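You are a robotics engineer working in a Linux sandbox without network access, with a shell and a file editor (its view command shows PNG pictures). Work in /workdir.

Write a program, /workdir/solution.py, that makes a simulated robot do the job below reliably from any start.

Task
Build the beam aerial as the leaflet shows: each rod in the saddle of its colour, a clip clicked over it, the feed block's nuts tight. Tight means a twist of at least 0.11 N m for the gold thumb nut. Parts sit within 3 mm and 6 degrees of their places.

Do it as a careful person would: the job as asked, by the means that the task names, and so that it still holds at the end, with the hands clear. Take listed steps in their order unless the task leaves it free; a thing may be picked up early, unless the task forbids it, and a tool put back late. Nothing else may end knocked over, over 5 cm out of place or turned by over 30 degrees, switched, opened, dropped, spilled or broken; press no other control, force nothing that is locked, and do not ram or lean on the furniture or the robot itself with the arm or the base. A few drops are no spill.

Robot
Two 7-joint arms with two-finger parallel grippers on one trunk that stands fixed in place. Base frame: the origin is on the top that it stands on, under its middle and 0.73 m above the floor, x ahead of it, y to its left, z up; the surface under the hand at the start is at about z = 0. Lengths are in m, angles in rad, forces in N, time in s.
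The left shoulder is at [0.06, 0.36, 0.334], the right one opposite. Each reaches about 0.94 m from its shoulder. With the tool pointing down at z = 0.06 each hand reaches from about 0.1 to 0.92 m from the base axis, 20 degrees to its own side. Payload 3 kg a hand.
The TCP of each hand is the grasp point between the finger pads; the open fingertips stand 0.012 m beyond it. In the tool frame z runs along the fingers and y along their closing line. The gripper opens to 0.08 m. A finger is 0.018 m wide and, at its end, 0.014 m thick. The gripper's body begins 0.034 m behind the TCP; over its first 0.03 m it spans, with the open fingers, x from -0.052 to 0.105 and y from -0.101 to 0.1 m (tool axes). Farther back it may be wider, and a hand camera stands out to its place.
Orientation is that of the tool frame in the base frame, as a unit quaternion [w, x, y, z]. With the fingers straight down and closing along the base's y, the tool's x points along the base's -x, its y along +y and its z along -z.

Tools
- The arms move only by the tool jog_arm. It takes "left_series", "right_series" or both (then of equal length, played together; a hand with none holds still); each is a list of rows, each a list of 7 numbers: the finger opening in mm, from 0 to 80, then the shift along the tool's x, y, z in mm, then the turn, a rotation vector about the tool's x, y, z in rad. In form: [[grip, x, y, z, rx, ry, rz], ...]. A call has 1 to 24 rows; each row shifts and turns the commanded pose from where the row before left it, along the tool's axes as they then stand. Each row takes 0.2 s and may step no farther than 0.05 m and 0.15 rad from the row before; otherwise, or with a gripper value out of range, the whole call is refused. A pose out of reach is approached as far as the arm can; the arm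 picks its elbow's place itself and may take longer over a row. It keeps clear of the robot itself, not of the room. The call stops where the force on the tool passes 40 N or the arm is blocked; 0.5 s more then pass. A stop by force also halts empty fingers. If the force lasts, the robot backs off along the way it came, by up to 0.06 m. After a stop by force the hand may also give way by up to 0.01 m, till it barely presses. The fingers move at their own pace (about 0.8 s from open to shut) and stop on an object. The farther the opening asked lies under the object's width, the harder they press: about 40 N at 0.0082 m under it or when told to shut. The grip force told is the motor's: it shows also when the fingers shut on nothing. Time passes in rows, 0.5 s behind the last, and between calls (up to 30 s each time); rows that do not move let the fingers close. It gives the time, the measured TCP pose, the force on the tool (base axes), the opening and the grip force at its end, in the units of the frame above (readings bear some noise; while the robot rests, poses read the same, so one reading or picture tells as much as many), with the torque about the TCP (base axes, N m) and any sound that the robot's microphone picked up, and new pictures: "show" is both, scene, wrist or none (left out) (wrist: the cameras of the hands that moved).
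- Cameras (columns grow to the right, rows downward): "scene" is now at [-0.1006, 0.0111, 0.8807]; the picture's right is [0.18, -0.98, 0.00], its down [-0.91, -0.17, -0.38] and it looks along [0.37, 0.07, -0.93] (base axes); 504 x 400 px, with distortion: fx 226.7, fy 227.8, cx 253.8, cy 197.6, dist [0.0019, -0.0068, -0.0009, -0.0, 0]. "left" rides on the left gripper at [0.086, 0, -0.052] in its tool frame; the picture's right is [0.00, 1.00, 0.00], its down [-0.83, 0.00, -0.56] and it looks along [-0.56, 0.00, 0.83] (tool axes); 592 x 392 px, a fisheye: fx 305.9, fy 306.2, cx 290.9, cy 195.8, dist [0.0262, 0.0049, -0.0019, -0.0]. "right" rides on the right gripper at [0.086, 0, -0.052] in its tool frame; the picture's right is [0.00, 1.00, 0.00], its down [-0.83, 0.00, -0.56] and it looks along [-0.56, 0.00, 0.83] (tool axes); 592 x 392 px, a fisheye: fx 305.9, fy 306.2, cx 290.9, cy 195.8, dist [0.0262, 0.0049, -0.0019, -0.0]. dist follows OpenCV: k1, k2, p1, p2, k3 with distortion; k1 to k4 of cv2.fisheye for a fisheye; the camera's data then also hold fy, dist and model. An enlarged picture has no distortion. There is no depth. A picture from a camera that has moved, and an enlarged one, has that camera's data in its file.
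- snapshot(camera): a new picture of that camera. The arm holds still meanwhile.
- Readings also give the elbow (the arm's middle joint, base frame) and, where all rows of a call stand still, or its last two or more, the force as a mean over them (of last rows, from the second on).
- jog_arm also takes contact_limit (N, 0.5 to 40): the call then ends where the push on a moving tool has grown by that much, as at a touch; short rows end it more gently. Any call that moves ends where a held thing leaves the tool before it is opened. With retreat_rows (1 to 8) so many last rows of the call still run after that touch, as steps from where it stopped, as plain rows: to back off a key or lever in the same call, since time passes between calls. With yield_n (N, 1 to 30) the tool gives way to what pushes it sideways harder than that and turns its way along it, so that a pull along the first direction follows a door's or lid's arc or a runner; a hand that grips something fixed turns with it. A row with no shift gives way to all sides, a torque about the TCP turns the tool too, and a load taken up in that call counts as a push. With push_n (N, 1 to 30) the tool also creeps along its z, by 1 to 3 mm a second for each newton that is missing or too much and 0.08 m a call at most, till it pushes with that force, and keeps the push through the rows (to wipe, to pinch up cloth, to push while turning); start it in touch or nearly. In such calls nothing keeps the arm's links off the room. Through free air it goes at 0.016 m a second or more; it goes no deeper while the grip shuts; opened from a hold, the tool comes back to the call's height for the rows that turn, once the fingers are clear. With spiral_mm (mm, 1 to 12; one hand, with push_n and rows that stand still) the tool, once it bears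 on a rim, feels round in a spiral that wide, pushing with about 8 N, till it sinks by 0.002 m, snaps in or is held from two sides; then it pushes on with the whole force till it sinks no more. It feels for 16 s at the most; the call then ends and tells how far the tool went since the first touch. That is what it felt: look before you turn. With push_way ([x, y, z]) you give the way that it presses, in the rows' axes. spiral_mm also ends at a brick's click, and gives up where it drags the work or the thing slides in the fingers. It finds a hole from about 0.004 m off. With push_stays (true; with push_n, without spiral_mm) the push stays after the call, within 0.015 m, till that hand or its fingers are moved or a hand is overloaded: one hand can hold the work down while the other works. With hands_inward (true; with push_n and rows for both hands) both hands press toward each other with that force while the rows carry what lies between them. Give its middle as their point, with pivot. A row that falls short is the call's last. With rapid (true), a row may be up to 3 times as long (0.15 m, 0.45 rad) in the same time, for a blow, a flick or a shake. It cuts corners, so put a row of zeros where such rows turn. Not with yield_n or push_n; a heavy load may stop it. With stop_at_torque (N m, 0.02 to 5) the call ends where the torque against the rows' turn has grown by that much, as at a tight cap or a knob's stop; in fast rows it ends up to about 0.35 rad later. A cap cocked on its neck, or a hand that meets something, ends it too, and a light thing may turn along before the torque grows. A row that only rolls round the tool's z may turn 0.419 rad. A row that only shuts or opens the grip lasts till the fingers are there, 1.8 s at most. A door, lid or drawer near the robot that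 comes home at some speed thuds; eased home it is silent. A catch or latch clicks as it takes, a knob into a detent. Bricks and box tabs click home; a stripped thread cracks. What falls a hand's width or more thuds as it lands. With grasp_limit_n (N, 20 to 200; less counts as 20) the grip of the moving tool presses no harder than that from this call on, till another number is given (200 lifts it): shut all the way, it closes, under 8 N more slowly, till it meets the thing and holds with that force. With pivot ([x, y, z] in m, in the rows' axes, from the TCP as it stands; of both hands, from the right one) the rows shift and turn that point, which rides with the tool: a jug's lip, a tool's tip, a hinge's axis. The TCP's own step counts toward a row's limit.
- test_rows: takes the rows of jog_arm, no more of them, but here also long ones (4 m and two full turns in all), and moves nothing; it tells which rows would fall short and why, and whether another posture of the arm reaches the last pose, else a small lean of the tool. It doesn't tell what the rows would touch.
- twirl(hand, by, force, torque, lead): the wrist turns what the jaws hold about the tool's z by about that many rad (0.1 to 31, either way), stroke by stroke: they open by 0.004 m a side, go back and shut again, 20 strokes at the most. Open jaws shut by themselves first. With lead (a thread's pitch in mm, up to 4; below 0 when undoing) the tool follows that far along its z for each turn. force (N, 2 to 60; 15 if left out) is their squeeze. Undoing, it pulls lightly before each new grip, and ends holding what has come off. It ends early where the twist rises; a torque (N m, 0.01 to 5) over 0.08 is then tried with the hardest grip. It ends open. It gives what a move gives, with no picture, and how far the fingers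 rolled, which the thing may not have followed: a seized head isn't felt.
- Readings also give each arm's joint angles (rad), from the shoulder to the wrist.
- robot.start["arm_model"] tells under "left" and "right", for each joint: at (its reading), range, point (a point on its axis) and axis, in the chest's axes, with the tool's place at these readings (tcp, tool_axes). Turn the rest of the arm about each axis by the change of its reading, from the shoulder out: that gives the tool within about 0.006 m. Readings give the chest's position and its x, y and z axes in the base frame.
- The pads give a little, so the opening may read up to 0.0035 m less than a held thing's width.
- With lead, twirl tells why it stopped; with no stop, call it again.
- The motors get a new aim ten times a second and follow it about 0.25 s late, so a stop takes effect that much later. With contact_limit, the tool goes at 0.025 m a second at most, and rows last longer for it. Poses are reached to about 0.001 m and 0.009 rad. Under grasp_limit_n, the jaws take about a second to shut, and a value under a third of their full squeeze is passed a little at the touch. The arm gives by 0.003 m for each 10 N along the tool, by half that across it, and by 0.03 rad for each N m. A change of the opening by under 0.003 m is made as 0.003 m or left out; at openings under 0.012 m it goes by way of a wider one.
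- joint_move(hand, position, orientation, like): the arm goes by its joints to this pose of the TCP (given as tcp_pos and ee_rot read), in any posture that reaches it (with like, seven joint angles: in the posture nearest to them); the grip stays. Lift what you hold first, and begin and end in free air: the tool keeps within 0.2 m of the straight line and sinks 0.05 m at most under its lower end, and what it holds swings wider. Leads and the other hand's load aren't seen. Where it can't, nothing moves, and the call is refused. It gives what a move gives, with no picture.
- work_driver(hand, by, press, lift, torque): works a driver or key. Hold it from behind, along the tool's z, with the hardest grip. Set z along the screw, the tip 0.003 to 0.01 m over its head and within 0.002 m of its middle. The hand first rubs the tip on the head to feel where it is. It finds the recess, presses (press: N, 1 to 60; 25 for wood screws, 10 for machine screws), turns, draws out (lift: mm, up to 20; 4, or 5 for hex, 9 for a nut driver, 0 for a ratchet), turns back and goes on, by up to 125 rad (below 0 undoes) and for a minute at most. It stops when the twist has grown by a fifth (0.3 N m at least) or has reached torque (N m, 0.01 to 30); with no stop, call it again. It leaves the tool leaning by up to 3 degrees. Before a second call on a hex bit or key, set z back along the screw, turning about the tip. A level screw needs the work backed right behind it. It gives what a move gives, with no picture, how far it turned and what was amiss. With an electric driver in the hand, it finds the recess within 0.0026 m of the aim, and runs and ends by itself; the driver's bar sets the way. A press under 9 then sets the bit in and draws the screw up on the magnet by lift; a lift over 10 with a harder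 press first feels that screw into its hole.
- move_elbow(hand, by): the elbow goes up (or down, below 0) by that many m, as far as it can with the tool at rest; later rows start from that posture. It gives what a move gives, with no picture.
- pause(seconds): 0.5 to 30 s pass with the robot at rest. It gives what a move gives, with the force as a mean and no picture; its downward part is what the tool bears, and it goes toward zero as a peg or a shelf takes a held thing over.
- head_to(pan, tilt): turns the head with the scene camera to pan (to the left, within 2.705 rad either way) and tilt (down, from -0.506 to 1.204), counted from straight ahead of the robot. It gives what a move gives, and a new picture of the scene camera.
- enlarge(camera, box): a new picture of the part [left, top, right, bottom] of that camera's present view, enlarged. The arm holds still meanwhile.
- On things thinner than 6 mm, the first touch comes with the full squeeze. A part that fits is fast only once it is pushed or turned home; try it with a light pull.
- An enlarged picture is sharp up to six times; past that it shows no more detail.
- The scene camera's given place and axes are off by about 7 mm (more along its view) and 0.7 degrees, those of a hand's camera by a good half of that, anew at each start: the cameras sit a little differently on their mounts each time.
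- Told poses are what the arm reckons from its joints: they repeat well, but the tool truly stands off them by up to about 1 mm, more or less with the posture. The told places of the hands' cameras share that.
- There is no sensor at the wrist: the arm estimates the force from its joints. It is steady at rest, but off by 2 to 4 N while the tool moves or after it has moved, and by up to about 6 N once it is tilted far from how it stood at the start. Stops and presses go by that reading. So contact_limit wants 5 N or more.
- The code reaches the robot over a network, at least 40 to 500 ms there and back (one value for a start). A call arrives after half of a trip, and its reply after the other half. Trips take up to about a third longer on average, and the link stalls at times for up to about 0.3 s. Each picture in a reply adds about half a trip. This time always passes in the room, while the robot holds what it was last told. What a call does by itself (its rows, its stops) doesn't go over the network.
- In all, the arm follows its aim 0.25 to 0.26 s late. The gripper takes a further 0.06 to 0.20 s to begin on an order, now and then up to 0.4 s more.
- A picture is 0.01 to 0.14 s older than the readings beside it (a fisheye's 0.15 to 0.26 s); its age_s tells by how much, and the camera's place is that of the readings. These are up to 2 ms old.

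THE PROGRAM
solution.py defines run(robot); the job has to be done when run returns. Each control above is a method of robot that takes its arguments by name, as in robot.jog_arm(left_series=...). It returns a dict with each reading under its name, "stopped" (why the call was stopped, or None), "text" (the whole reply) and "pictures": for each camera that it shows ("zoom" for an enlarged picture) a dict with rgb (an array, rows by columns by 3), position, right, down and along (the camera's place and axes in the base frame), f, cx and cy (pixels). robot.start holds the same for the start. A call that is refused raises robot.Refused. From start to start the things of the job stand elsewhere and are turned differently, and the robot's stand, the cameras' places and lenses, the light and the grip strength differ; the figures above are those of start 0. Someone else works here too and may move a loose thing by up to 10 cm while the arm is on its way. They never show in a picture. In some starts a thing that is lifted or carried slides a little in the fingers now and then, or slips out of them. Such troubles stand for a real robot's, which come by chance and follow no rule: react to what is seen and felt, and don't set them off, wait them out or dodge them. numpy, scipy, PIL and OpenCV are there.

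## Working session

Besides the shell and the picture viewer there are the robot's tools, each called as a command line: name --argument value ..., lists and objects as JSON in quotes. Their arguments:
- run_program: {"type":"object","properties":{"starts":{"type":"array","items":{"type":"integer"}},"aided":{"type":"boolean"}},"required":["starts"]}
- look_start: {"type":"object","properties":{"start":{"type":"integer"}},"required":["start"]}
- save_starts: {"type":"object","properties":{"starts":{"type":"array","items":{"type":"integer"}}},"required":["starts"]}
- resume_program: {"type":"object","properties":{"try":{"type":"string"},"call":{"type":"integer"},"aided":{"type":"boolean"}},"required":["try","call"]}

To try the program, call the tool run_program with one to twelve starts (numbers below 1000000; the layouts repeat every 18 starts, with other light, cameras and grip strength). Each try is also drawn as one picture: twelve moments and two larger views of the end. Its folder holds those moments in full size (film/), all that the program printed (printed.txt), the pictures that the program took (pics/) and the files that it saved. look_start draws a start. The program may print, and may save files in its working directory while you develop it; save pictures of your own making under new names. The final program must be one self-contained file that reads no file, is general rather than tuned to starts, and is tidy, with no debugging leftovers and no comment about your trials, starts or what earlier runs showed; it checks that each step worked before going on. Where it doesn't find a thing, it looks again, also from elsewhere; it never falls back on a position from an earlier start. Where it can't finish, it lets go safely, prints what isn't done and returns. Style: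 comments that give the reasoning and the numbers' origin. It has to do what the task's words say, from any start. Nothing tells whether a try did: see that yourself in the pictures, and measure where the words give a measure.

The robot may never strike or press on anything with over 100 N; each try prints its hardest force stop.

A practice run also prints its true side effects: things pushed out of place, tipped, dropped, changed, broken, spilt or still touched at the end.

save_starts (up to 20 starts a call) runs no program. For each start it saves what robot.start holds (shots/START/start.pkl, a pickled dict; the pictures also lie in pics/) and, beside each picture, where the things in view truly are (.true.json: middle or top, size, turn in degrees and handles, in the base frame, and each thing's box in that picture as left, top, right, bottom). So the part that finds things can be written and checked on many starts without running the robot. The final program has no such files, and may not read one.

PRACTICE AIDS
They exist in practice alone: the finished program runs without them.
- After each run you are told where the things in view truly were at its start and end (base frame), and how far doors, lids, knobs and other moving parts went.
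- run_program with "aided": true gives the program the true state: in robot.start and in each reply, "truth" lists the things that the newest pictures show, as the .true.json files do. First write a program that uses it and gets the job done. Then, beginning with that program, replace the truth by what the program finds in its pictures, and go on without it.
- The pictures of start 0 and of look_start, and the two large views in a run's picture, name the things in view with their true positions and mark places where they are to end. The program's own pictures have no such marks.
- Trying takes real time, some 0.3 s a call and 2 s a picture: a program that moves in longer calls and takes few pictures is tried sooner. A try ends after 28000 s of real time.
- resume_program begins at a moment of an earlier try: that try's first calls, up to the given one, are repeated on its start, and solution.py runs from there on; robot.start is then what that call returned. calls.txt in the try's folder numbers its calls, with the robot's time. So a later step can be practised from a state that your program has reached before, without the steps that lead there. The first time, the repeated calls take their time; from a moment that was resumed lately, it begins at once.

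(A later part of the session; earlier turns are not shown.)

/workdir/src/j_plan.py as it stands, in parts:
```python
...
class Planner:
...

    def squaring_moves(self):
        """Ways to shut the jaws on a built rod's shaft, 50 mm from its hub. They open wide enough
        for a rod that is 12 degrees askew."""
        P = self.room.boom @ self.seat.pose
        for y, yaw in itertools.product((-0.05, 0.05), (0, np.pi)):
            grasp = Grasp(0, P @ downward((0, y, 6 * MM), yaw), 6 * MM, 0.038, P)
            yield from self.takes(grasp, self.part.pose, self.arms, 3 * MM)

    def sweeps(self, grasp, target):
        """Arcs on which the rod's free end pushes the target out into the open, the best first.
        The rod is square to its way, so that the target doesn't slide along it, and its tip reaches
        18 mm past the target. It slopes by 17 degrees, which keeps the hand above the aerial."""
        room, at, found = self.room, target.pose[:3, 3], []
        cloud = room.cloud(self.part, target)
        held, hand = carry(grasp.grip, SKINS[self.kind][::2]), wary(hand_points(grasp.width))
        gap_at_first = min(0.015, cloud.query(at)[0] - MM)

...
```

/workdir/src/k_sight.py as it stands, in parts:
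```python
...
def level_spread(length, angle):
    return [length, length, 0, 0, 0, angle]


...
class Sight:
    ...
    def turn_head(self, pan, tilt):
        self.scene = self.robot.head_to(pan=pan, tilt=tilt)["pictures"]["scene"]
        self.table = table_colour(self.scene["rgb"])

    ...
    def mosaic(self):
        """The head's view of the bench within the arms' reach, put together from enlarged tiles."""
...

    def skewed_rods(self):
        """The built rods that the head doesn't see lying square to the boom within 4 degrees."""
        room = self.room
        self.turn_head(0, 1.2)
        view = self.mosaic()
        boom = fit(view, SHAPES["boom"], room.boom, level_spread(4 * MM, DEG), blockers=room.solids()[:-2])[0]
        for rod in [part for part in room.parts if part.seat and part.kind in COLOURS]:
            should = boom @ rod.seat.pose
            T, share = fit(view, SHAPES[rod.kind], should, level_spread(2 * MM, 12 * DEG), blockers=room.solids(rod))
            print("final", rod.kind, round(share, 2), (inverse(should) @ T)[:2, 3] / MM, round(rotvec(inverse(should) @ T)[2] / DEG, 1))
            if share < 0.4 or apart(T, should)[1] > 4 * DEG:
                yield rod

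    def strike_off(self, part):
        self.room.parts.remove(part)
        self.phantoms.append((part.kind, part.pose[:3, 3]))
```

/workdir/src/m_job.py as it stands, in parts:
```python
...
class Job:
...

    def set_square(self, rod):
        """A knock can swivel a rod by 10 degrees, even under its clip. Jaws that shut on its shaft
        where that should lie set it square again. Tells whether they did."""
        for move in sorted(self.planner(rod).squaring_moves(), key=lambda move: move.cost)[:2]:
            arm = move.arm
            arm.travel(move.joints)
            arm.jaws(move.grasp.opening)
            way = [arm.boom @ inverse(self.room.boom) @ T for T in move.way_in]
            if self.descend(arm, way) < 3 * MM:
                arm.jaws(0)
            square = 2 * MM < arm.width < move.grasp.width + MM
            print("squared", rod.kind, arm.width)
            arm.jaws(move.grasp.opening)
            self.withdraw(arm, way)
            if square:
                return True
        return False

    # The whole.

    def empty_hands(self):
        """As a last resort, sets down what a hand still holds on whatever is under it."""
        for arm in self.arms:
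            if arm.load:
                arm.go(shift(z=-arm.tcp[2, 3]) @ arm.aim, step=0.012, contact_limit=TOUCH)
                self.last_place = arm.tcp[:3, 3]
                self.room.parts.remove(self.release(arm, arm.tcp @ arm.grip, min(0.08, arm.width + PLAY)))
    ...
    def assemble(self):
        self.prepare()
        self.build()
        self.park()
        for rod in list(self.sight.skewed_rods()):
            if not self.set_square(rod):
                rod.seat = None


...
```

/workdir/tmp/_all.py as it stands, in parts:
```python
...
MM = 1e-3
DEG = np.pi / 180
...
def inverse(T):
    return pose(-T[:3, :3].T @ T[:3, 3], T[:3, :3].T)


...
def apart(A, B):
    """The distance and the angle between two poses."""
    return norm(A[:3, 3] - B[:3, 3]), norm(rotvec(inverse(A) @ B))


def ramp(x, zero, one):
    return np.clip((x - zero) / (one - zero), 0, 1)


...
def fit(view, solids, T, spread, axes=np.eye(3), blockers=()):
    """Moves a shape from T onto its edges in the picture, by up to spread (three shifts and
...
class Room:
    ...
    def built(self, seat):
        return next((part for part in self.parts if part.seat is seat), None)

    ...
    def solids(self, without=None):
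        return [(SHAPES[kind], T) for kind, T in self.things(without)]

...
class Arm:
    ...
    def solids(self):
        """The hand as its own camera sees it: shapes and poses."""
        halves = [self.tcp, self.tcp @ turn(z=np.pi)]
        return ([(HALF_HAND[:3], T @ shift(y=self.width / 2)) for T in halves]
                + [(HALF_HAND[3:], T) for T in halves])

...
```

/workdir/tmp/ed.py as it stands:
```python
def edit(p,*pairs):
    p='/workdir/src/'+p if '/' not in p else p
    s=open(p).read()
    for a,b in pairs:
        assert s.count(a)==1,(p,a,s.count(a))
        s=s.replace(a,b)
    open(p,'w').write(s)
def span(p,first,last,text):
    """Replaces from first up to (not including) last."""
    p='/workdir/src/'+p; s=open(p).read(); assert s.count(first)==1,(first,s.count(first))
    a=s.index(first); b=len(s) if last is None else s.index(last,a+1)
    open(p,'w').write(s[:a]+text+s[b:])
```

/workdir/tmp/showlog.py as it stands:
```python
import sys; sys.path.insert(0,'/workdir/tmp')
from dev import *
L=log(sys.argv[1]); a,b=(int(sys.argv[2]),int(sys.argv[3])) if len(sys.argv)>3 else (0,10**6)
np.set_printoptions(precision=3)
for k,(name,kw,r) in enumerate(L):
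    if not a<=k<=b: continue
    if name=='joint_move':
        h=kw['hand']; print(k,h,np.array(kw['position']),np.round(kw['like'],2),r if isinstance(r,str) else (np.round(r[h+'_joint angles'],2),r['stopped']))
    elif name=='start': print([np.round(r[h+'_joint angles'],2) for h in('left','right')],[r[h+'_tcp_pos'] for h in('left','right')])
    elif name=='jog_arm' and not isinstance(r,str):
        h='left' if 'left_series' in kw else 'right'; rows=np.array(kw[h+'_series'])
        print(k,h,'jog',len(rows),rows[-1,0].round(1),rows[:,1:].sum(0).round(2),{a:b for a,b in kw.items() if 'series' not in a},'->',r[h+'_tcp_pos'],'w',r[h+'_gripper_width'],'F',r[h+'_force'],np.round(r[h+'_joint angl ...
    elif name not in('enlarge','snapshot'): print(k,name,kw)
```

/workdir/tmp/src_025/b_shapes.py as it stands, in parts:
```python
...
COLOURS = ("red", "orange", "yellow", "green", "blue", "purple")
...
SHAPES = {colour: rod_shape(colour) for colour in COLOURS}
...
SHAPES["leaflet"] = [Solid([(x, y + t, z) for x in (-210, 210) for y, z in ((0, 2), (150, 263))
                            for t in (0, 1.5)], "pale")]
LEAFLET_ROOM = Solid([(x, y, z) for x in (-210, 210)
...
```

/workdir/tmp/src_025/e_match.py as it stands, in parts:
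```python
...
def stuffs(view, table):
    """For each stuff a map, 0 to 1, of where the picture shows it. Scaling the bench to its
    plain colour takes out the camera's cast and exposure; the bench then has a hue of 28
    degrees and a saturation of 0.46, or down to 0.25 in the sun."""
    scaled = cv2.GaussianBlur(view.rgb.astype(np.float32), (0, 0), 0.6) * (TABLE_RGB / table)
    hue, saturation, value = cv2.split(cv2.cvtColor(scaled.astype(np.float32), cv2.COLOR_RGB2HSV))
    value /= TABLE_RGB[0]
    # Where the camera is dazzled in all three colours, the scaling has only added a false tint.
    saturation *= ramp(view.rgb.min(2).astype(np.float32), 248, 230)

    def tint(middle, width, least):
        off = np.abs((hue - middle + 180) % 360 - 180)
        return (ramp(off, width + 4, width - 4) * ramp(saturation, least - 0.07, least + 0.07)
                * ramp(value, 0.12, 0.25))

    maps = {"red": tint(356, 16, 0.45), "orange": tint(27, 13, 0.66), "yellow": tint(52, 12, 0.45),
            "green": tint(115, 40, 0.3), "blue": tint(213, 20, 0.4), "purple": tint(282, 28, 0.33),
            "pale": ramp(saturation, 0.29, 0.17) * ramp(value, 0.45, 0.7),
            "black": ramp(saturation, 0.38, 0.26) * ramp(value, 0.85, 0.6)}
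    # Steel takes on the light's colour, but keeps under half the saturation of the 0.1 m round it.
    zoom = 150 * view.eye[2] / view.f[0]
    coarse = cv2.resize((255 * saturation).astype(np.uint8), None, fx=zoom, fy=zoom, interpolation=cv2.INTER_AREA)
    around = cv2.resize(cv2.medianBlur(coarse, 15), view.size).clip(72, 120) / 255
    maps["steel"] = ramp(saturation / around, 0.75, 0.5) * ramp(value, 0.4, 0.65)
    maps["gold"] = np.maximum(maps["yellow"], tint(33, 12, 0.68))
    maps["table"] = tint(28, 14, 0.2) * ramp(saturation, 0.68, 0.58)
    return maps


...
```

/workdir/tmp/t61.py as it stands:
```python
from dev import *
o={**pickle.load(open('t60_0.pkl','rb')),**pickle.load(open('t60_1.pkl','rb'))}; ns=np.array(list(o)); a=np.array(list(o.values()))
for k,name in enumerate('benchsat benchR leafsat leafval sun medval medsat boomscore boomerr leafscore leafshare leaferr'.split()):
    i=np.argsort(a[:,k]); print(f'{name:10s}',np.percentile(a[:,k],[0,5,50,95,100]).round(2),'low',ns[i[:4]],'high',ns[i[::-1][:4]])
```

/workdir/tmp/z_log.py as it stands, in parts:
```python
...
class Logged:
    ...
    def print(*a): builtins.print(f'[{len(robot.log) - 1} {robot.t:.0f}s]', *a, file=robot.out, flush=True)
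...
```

```bash
cd /workdir/tmp; export OMP_NUM_THREADS=1; python3 showlog.py 028_start1002 554 559 | cut -c1-200;  python3 showlog.py 028_start1010 543 546 | cut -c1-200; grep -h "in place" ../runs/028_*/out.txt | grep -v "clip\|nut" | awk '{print $NF}' | sort -n | uniq -c | tail -12 | tr '\n' ';'; grep -h "in place" ../runs/02[01]_*/out.txt | grep -v "clip\|nut" | awk '{print $NF}' | sort -n | uniq -c | tail -22 | tr '\n' ';'; grep -B3 -A8 "no way for" ../runs/028_start1003/out.txt | cut -c1-200
```

```text
554 left jog 1 38.0 [0. 0. 0. 0. 0. 0.] {} -> [0.3787, -0.1087, 0.127] w 0.0364 F [-1.4, -1.4, -0.6] [ 0.98  0.36 -0.01  2.16  0.    0.62  0.97] 
555 left jog 3 38.0 [-0.53 -0.79 59.98 -0.    0.    0.  ] {} -> [0.3796, -0.1097, 0.0675] w 0.0364 F [-0.5, 0.8, 0.8] [ 0.98  0.5  -0.    2.14  0.    0.5   0.97] 
556 left jog 1 38.0 [0. 0. 0. 0. 0. 0.] {'contact_limit': 8} -> [0.3796, -0.1097, 0.0671] w 0.0364 F [-0.7, 1.0, 0.7] [ 0.98  0.5  -0.    2.14  0.    0.5   0.97] 
557 left jog 6 38.0 [  0. -24.   0.   0.   0.   0.] {'contact_limit': 6} -> [0.38, -0.1272, 0.0662] w 0.0367 F [-1.2, 4.8, 0.3] [ 0.99  0.53  0.    2.08 -0.    0.53  0.99] stopped in row 6 (left hand)
558 left jog 1 38.0 [ 0.72 17.8  -0.73  0.   -0.   -0.  ] {} -> [0.3781, -0.11, 0.0674] w 0.0364 F [-0.6, 0.2, -1.8] [0.97 0.5  0.   2.15 0.   0.49 0.98] 
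559 left jog 3 38.0 [  0.   0. -60.   0.   0.   0.] {} -> [0.3787, -0.1096, 0.1274] w 0.0364 F [0.4, 0.2, -1.5] [0.97 0.36 0.   2.16 0.   0.61 0.98] 
543 left jog 3 38.0 [-0.71 -0.73 59.97 -0.   -0.   -0.  ] {} -> [0.4304, -0.0257, 0.0668] w 0.0362 F [-0.3, 0.4, 1.3] [ 0.79  0.44  0.01  2.26 -0.01  0.44  0.81] 
544 left jog 1 38.0 [0. 0. 0. 0. 0. 0.] {'contact_limit': 8} -> [0.4303, -0.0257, 0.0669] w 0.0362 F [-0.4, 0.5, 1.3] [ 0.79  0.44  0.01  2.26 -0.01  0.44  0.81] 
545 left jog 6 38.0 [  0. -24.   0.   0.   0.   0.] {'contact_limit': 6} -> [0.4315, -0.0427, 0.0667] w 0.0366 F [1.2, 2.0, 1.8] [ 0.81  0.46  0.01  2.22 -0.02  0.46  0.84] stopped in row 6 (left hand
546 left jog 1 38.0 [ 0.88 16.89 -0.27  0.    0.   -0.  ] {} -> [0.4289, -0.0268, 0.0679] w 0.0362 F [-1.0, 1.1, 1.4] [ 0.79  0.43  0.01  2.27 -0.01  0.44  0.82] 
      6 1.9;      6 2.0;     12 2.1;      8 2.2;      9 2.3;      2 2.4;      3 2.5;      4 2.6;      1 2.7;      3 2.8;      2 2.9;      2 3.1;      4 1.1;      6 1.2;      8 1.3;      9 1.4;      6 1.5;     12 1.6;     12 1.7;     14 1.8;     17 1.9;     17 2.0;     27 2.1;     19 2.2;     22 2.3;      8 2.4;      6 2.5;      3 2.6;      2 2.7;      2 2.8;      1 2.9;      2 3.0;      1 3.1;      1 4.0;[80 145s]    REFUSED joint_move it found no way there; nothing moved
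[81 145s]    REFUSED joint_move it found no way there; nothing moved
[82 145s]    REFUSED joint_move it found no way there; nothing moved
[82 145s] feed block: no way for the left arm
[82 145s] MOVE clip left [0.6835 0.2736 0.008 ] 0.44 [0.359 0.201 0.008] [ 0. -0. -1.]
[85 154s] examine clip left 0.83 (array([-1.6078, -0.2986,  0.    ]), array([0., 1., 0.])) 0.92
[85 154s] MOVE clip left [0.6835 0.2736 0.008 ] -0.07 [0.3574 0.2007 0.008 ] [ 0. -0. -1.]
[89 161s] grasp clip 0.0265 0.027 [ 0.0285  0.1348 -0.2   ]
[94 171s]    . jog_arm stopped in row 7 (left hand): the force on the tool changed by as much as was asked; the commanded pose now lies on the row's line, as far along as the tool got
[94 171s] set down [ 0.1961 -0.105  -0.1   ]
[96 174s] MOVE clip left [0.6624 0.507  0.008 ] 0.61 [0.4458 0.1472 0.008 ] [ 0.0618  0.0614 -0.9962]
[98 177s] examine clip left 0.72 (array([-1.5635, -0.3045,  0.    ]), array([0., 1., 0.])) 0.95
```

```bash
cd /workdir/tmp; export OMP_NUM_THREADS=1; grep -c REFUSED ../runs/028_*/out.txt | tr '\n' ' ' | sed 's/..\/runs\/028_start//g; s/\/out.txt//g'; echo; grep -h REFUSED ../runs/028_*/out.txt | sed 's/.*REFUSED//' | sort | uniq -c; python3 showlog.py 028_start1003 66 84 | cut -c1-200; grep MOVE ../runs/028_start1003/out.txt | head -6
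```

```text
1000:0 1001:0 1002:5 1003:12 1004:0 1005:0 1006:1 1007:5 1008:0 1009:0 1010:1 1011:1 
     25  joint_move it found no way there; nothing moved
66 left [0.397 0.252 0.134] [-1.7   0.5   1.65  2.86 -2.23  0.34  1.65] (array([-1.7 ,  0.52,  1.65,  2.87, -2.22,  0.36,  1.62]), None)
67 left [0.342 0.211 0.13 ] [-1.69  0.5   1.72  2.94 -2.29  0.28  1.65] REFUSED it found no way there; nothing moved
68 left [0.37  0.23  0.132] [-1.7   0.51  1.68  2.9  -2.25  0.32  1.64] REFUSED it found no way there; nothing moved
69 left [0.377 0.231 0.131] [-1.66  0.48  1.66  2.88 -2.28  0.3   1.62] REFUSED it found no way there; nothing moved
70 left [0.387 0.241 0.132] [-1.68  0.5   1.66  2.87 -2.25  0.33  1.62] REFUSED it found no way there; nothing moved
71 left [0.383 0.852 0.332] [-1.55  0.17  0.82  2.04 -1.11  1.23  0.81] (array([-1.49,  0.15,  0.76,  2.05, -1.1 ,  1.21,  0.8 ]), None)
72 left [0.129 0.754 0.72 ] [-1.4  -0.18 -0.    1.22 -0.    2.11 -0.  ] (array([-1.42, -0.18,  0.02,  1.22,  0.01,  2.1 , -0.  ]), None)
73 left [0.405 0.835 0.325] [-1.55  0.16  0.87  2.08 -1.14  1.19  0.82] (array([-1.47,  0.14,  0.78,  2.08, -1.13,  1.17,  0.82]), None)
74 left [0.52  0.546 0.157] [-1.58  0.32  1.25  2.51 -1.71  0.72  1.23] (array([-1.52,  0.28,  1.2 ,  2.51, -1.69,  0.7 ,  1.24]), None)
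75 left [0.342 0.211 0.13 ] [-1.69  0.5   1.72  2.94 -2.29  0.28  1.65] REFUSED it found no way there; nothing moved
76 left [0.468 0.356 0.122] [-1.61  0.39  1.46  2.72 -1.99  0.49  1.45] (array([-1.61,  0.39,  1.46,  2.72, -1.99,  0.49,  1.45]), None)
77 left [0.342 0.211 0.13 ] [-1.69  0.5   1.72  2.94 -2.29  0.28  1.65] REFUSED it found no way there; nothing moved
78 left [0.397 0.253 0.134] [-1.71  0.5   1.66  2.86 -2.23  0.34  1.65] (array([-1.71,  0.52,  1.65,  2.87, -2.22,  0.36,  1.62]), None)
79 left [0.342 0.211 0.13 ] [-1.69  0.5   1.72  2.94 -2.29  0.28  1.65] REFUSED it found no way there; nothing moved
80 left [0.37  0.23  0.132] [-1.7   0.51  1.68  2.9  -2.25  0.32  1.64] REFUSED it found no way there; nothing moved
81 left [0.377 0.231 0.131] [-1.66  0.48  1.66  2.88 -2.28  0.3   1.62] REFUSED it found no way there; nothing moved
82 left [0.387 0.241 0.133] [-1.68  0.5   1.66  2.87 -2.25  0.33  1.62] REFUSED it found no way there; nothing moved
83 left [0.537 0.16  0.24 ] [-1.14  0.18  1.28  2.5  -1.43 -0.13  1.32] (array([-1.14,  0.16,  1.29,  2.52, -1.34, -0.14,  1.25]), None)
84 left [0.359 0.201 0.127] [ 0.49 -0.16  0.    2.92  0.    0.38 -0.05] (array([ 0.45, -0.17,  0.04,  2.92,  0.  ,  0.38, -0.05]), None)
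[32 53s] MOVE purple right [0.1319 0.1465 0.0069] 0.12 [0.5365 0.1531 0.0069] [-0.  0. -1.]
[34 70s] MOVE purple right [0.1319 0.1465 0.0069] -0.3 [0.535  0.1532 0.0069] [-0.  0. -1.]
[45 90s] MOVE clip right [0.2592 0.2737 0.008 ] 0.28 [0.3096 0.1774 0.008 ] [ 0. -0. -1.]
[47 96s] MOVE clip right [0.3017 0.3161 0.008 ] -0.3 [0.3099 0.177  0.008 ] [ 0. -0. -1.]
[59 120s] MOVE clip left [0.6835 0.2736 0.0103] 3.16 [0.359 0.201 0.008] [ 0.4294 -0.2561 -0.866 ]
[82 145s] MOVE clip left [0.6835 0.2736 0.008 ] 0.44 [0.359 0.201 0.008] [ 0. -0. -1.]
```

```bash
cd /workdir; cat src/g_chain.py | sed -n 1,143p
```

```text
# ----------------------------------------------------------------------------------------
# The arm's joints, to choose postures and to foresee where the links go.
# ----------------------------------------------------------------------------------------

def between(A, B, step, turn_step):
    """Evenly spaced poses on the straight way from A (left out) to B."""
    distance, angle = apart(A, B)
    count = max(1, int(np.ceil(max(distance / step, angle / turn_step) - 1e-6)))
    spin = rotvec(inverse(A) @ B)
    return [pose(A[:3, 3] + t * (B - A)[:3, 3], (A @ turn(*(t * spin)))[:3, :3])
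            for t in np.arange(1, count + 1) / count]


def crossing(axis):
    """The matrix that takes the cross product with the axis."""
    return np.array([[0, -axis[2], axis[1]], [axis[2], 0, -axis[0]], [-axis[1], axis[0], 0]])


def spun(axis, angles):
    K, angles = crossing(axis), np.asarray(angles)[..., None, None]
    return np.eye(3) + np.sin(angles) * K + (1 - np.cos(angles)) * (K @ K)


def applied(R, v):
    return (R @ v[..., None])[..., 0]


def angle_about(axis, u, v):
    """The turn about the axis that takes u nearest to v."""
    return np.arctan2((u @ crossing(axis).T * v).sum(-1), (u * v).sum(-1) - (u @ axis) * (v @ axis))


def two_turns(a, b, u, v, branch):
    """The turns about a and b, the one about b made first, that take u to v; NaN for none."""
    c = a @ b
    s, t = (v @ a - c * (u @ b)) / (1 - c * c), (u @ b - c * (v @ a)) / (1 - c * c)
    rest = ((u * u).sum(-1) - s * s - t * t - 2 * s * t * c) / (1 - c * c)
    out = branch * np.sqrt(np.where(rest >= 0, rest, np.nan))
    halfway = s[..., None] * a + t[..., None] * b + out[..., None] * (crossing(a) @ b)
    return angle_about(a, halfway, v), angle_about(b, u, halfway)


class Chain:
    """Three axes meet in the shoulder and two in the wrist, so for each angle of the last
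    joint the others follow in closed form."""

    def __init__(self, model, chest):
        self.at = np.array(model["at"])
        self.low, self.high = np.array(model["range"]).T
        self.high[3] -= 0.03  # joint_move doesn't fold the elbow quite to its stop.
        self.points = carry(chest, model["point"])
        self.axes = unit(np.array(model["axis"])) @ chest[:3, :3].T
        axes = Rotation.from_matrix(np.array(model["tool_axes"]).T).as_matrix()
        self.tool = chest @ pose(model["tcp"], axes)
        self.shoulder = self.points[0]

    def forward(self, joints):
        """The tool's pose, and a point on each joint's axis with the axis; also for stacks."""
        R, p, points, axes = np.eye(3), np.zeros(joints.shape[:-1] + (3,)), [], []
        for k in range(7):
            points.append(R @ self.points[k] + p)
            R = R @ spun(self.axes[k], joints[..., k] - self.at[k])
            axes.append(R @ self.axes[k])
            p = points[k] - R @ self.points[k]
        tool = np.zeros(joints.shape[:-1] + (4, 4))
        tool[..., :3, :3], tool[..., :3, 3], tool[..., 3, 3] = R, p, 1
        return tool @ self.tool, np.stack(points, -2), np.stack(axes, -2)

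    def postures(self, T, lasts):
        """All postures that reach T with one of these angles of the last joint."""
        a, (shoulder, elbow, wrist, flange) = self.axes, self.points[[0, 3, 5, 6]]
        last, branch = np.tile(lasts - self.at[6], 2), np.repeat((-1, 1), len(lasts))
        whole = T @ inverse(self.tool)
        R = whole[:3, :3] @ spun(a[6], -last)
        arm = carry(whole, flange) + R @ (wrist - flange) - shoulder
        # The elbow sets the length from shoulder to wrist, the wrist turns the hand against that
        # line, and the shoulder turns it all into place.
        u, v = wrist - elbow, shoulder - elbow
        along = (u @ a[3]) * (v @ a[3])
        cos = ((u @ u + v @ v - (arm * arm).sum(1)) / 2 - along) / (
            norm(crossing(a[3]) @ u) * norm(crossing(a[3]) @ v))
        bend = angle_about(a[3], u, v) - np.arccos(np.where(np.abs(cos) <= 1, cos, np.nan))
        fifth, sixth = two_turns(a[4], a[5], applied(R.transpose(0, 2, 1), -arm),
                                 spun(a[3], -bend) @ v - u, branch)
        R = R @ spun(a[5], -sixth) @ spun(a[4], -fifth) @ spun(a[3], -bend)
        found = []
        for branch in (-1, 1):
            first, second = two_turns(a[0], a[1], a[2], R @ a[2], branch)
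            third = angle_about(a[2], a[3], spun(a[1], -second) @ spun(a[0], -first) @ R @ a[3])
            found.append(np.column_stack([first, second, third, bend, fifth, sixth, last]))
        found = (np.vstack(found) + self.at - self.low) % (2 * np.pi) + self.low
        return found[self.spare(found) > 0]

    def follow(self, joints, T):
        """The joints that reach T with the least motion, as rows of jog_arm do, or None."""
        for _ in range(8):
            tool, points, axes = self.forward(joints)
            error = np.r_[(T - tool)[:3, 3], cv2.Rodrigues(T[:3, :3] @ tool[:3, :3].T)[0][:, 0]]
            if norm(error) < 2e-3:
                return joints
            J = np.vstack([np.cross(axes, tool[:3, 3] - points).T, axes.T])
            step = J.T @ np.linalg.solve(J @ J.T + 1e-5 * np.eye(6), error)
            joints = joints + step * min(1, 0.5 / np.abs(step).max())
        return None

    def links(self, joints):
        """The links as capsules (one end, the other, radius): upper arm, shoulder, elbow,
        forearm, wrist, last link, hand. Sizes are read off pictures of the arm."""
        tool, points, axes = self.forward(joints)
        p, a = np.moveaxis(points, -2, 0), np.moveaxis(axes, -2, 0)
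        forearm = a[4] * ((p[3] - p[5]) * a[4]).sum(-1, keepdims=True)
        tcp, back = tool[..., :3, 3], -tool[..., :3, 2]
        ends = [(p[0], p[2]), (p[0] - 0.065 * a[1], p[0] + 0.065 * a[1]),
                (p[3] - 0.06 * a[3], p[3] + 0.06 * a[3]), (p[5] + 0.85 * forearm, p[5]),
                (p[5] - 0.065 * a[5], p[5] + 0.065 * a[5]), (tcp + 0.15 * back, tcp + 0.22 * back),
                (tcp + 0.07 * back, tcp + 0.1 * back)]
        first, second = (np.stack(end, -2) for end in zip(*ends))
        return first, second, np.array([0.065, 0.065, 0.065, 0.065, 0.055, 0.05, 0.11])

    def strain(self, joints):
        """How awkward postures are: the elbow swung out from above the line from shoulder to
        wrist, the upper arm and the forearm twisted, a joint near its stop, little agility."""
        points = self.forward(joints)[1]
        line = unit(points[..., 5, :] - self.shoulder)
        elbow, up = (unit(np.cross(line, v)) for v in (points[..., 3, :] - self.shoulder, UP))
        swing = np.arccos(np.clip((elbow * up).sum(-1), -1, 1))
        flipped = ramp(np.abs(joints[..., 2]), 1.5, 1.9)  # the arm reaches back over its shoulder
        return (1.2 * swing ** 2 + 0.04 * joints[..., 2] ** 2 + 0.2 * joints[..., 4] ** 2
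                + ramp(self.spare(joints), 0.3, 0) ** 2 + ramp(self.agility(joints), 0.2, 0.08) ** 2
                + 5 * flipped)

    def agility(self, joints):
        """The tool's least motion for a unit of the joints', with 0.3 m counted as a rad. Under
        0.1 the arm follows its rows poorly and misreads the force."""
        tool, points, axes = self.forward(joints)
        moves = np.concatenate([np.cross(axes, tool[..., None, :3, 3] - points) / 0.3, axes], -1)
        return np.linalg.svd(moves, compute_uv=False)[..., -1]

    def spare(self, joints):
        """The angle left to the nearest stop."""
        return np.minimum(joints - self.low, self.high - joints).min(-1)
```

```bash
cd /workdir/tmp; export OMP_NUM_THREADS=1 OPENBLAS_NUM_THREADS=1; python3 - <<'E'
from ed import *
span('j_plan.py','    def squaring_moves(self):','    def sweeps(self, grasp, target):','')
span('m_job.py','    def set_square(self, rod):','    # The whole.','')
edit('m_job.py',("""        for rod in list(self.sight.skewed_rods()):
            if not self.set_square(rod):
                rod.seat = None
""","""        self.sight.check_rods()
"""))
span('k_sight.py','    def skewed_rods(self):','    def strike_off(self, part):','''    def check_rods(self):
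        """A last look from the head. A knock to the aerial would show at its long rods, and one that
        isn't within the 3 mm and 6 degrees allowed no longer counts as built."""
        room = self.room
        self.turn_head(0, 1.2)
        view = self.mosaic()
        boom = fit(view, SHAPES["boom"], room.boom, level_spread(4 * MM, DEG), blockers=room.solids()[:-2])[0]
        for rod in [part for part in room.parts if part.seat and part.kind in COLOURS]:
            should = boom @ rod.seat.pose
            T, share = fit(view, SHAPES[rod.kind], should, level_spread(4 * MM, 12 * DEG), blockers=room.solids(rod))
            distance, angle = apart(T, should)
            print("final", rod.kind, round(share, 2), (inverse(should) @ T)[:2, 3] / MM, round(angle / DEG, 1))
            if share < 0.4 or distance > 3 * MM or angle > 6 * DEG:
                rod.seat = None

''')
edit('b_shapes.py',("""                            for t in (0, 1.5)], "pale")]""","""                            for t in (0, 1.5)], "paper")]"""))
edit('e_match.py',("""            "black": ramp(saturation, 0.38, 0.26) * ramp(value, 0.85, 0.6)}
""","""            "black": ramp(saturation, 0.38, 0.26) * ramp(value, 0.85, 0.6),
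            # The leaflet is 1.7 to 2.2 times as light as the bench, and up to 0.25 saturated.
            "paper": ramp(saturation, 0.38, 0.3) * ramp(value, 1.1, 1.4)}
"""))
E
python3 t60.py 0 & python3 t60.py 1; wait; python3 t61.py | tail -3; ./mk.sh tmp/z_log.py
```

```text
leafscore  [0.53 0.61 0.72 0.85 0.88] low [2062 2135 2075 2163] high [2027 2129 2156 2120]
leafshare  [0.46 0.62 0.84 0.96 0.98] low [2135 2164 2035 2087] high [2152 2027 2059 2041]
leaferr    [ 0.32  4.56 13.87 31.75 42.07] low [2058 2176 2167 2104] high [2000 2164 2161 2035]
2698 solution.py
```

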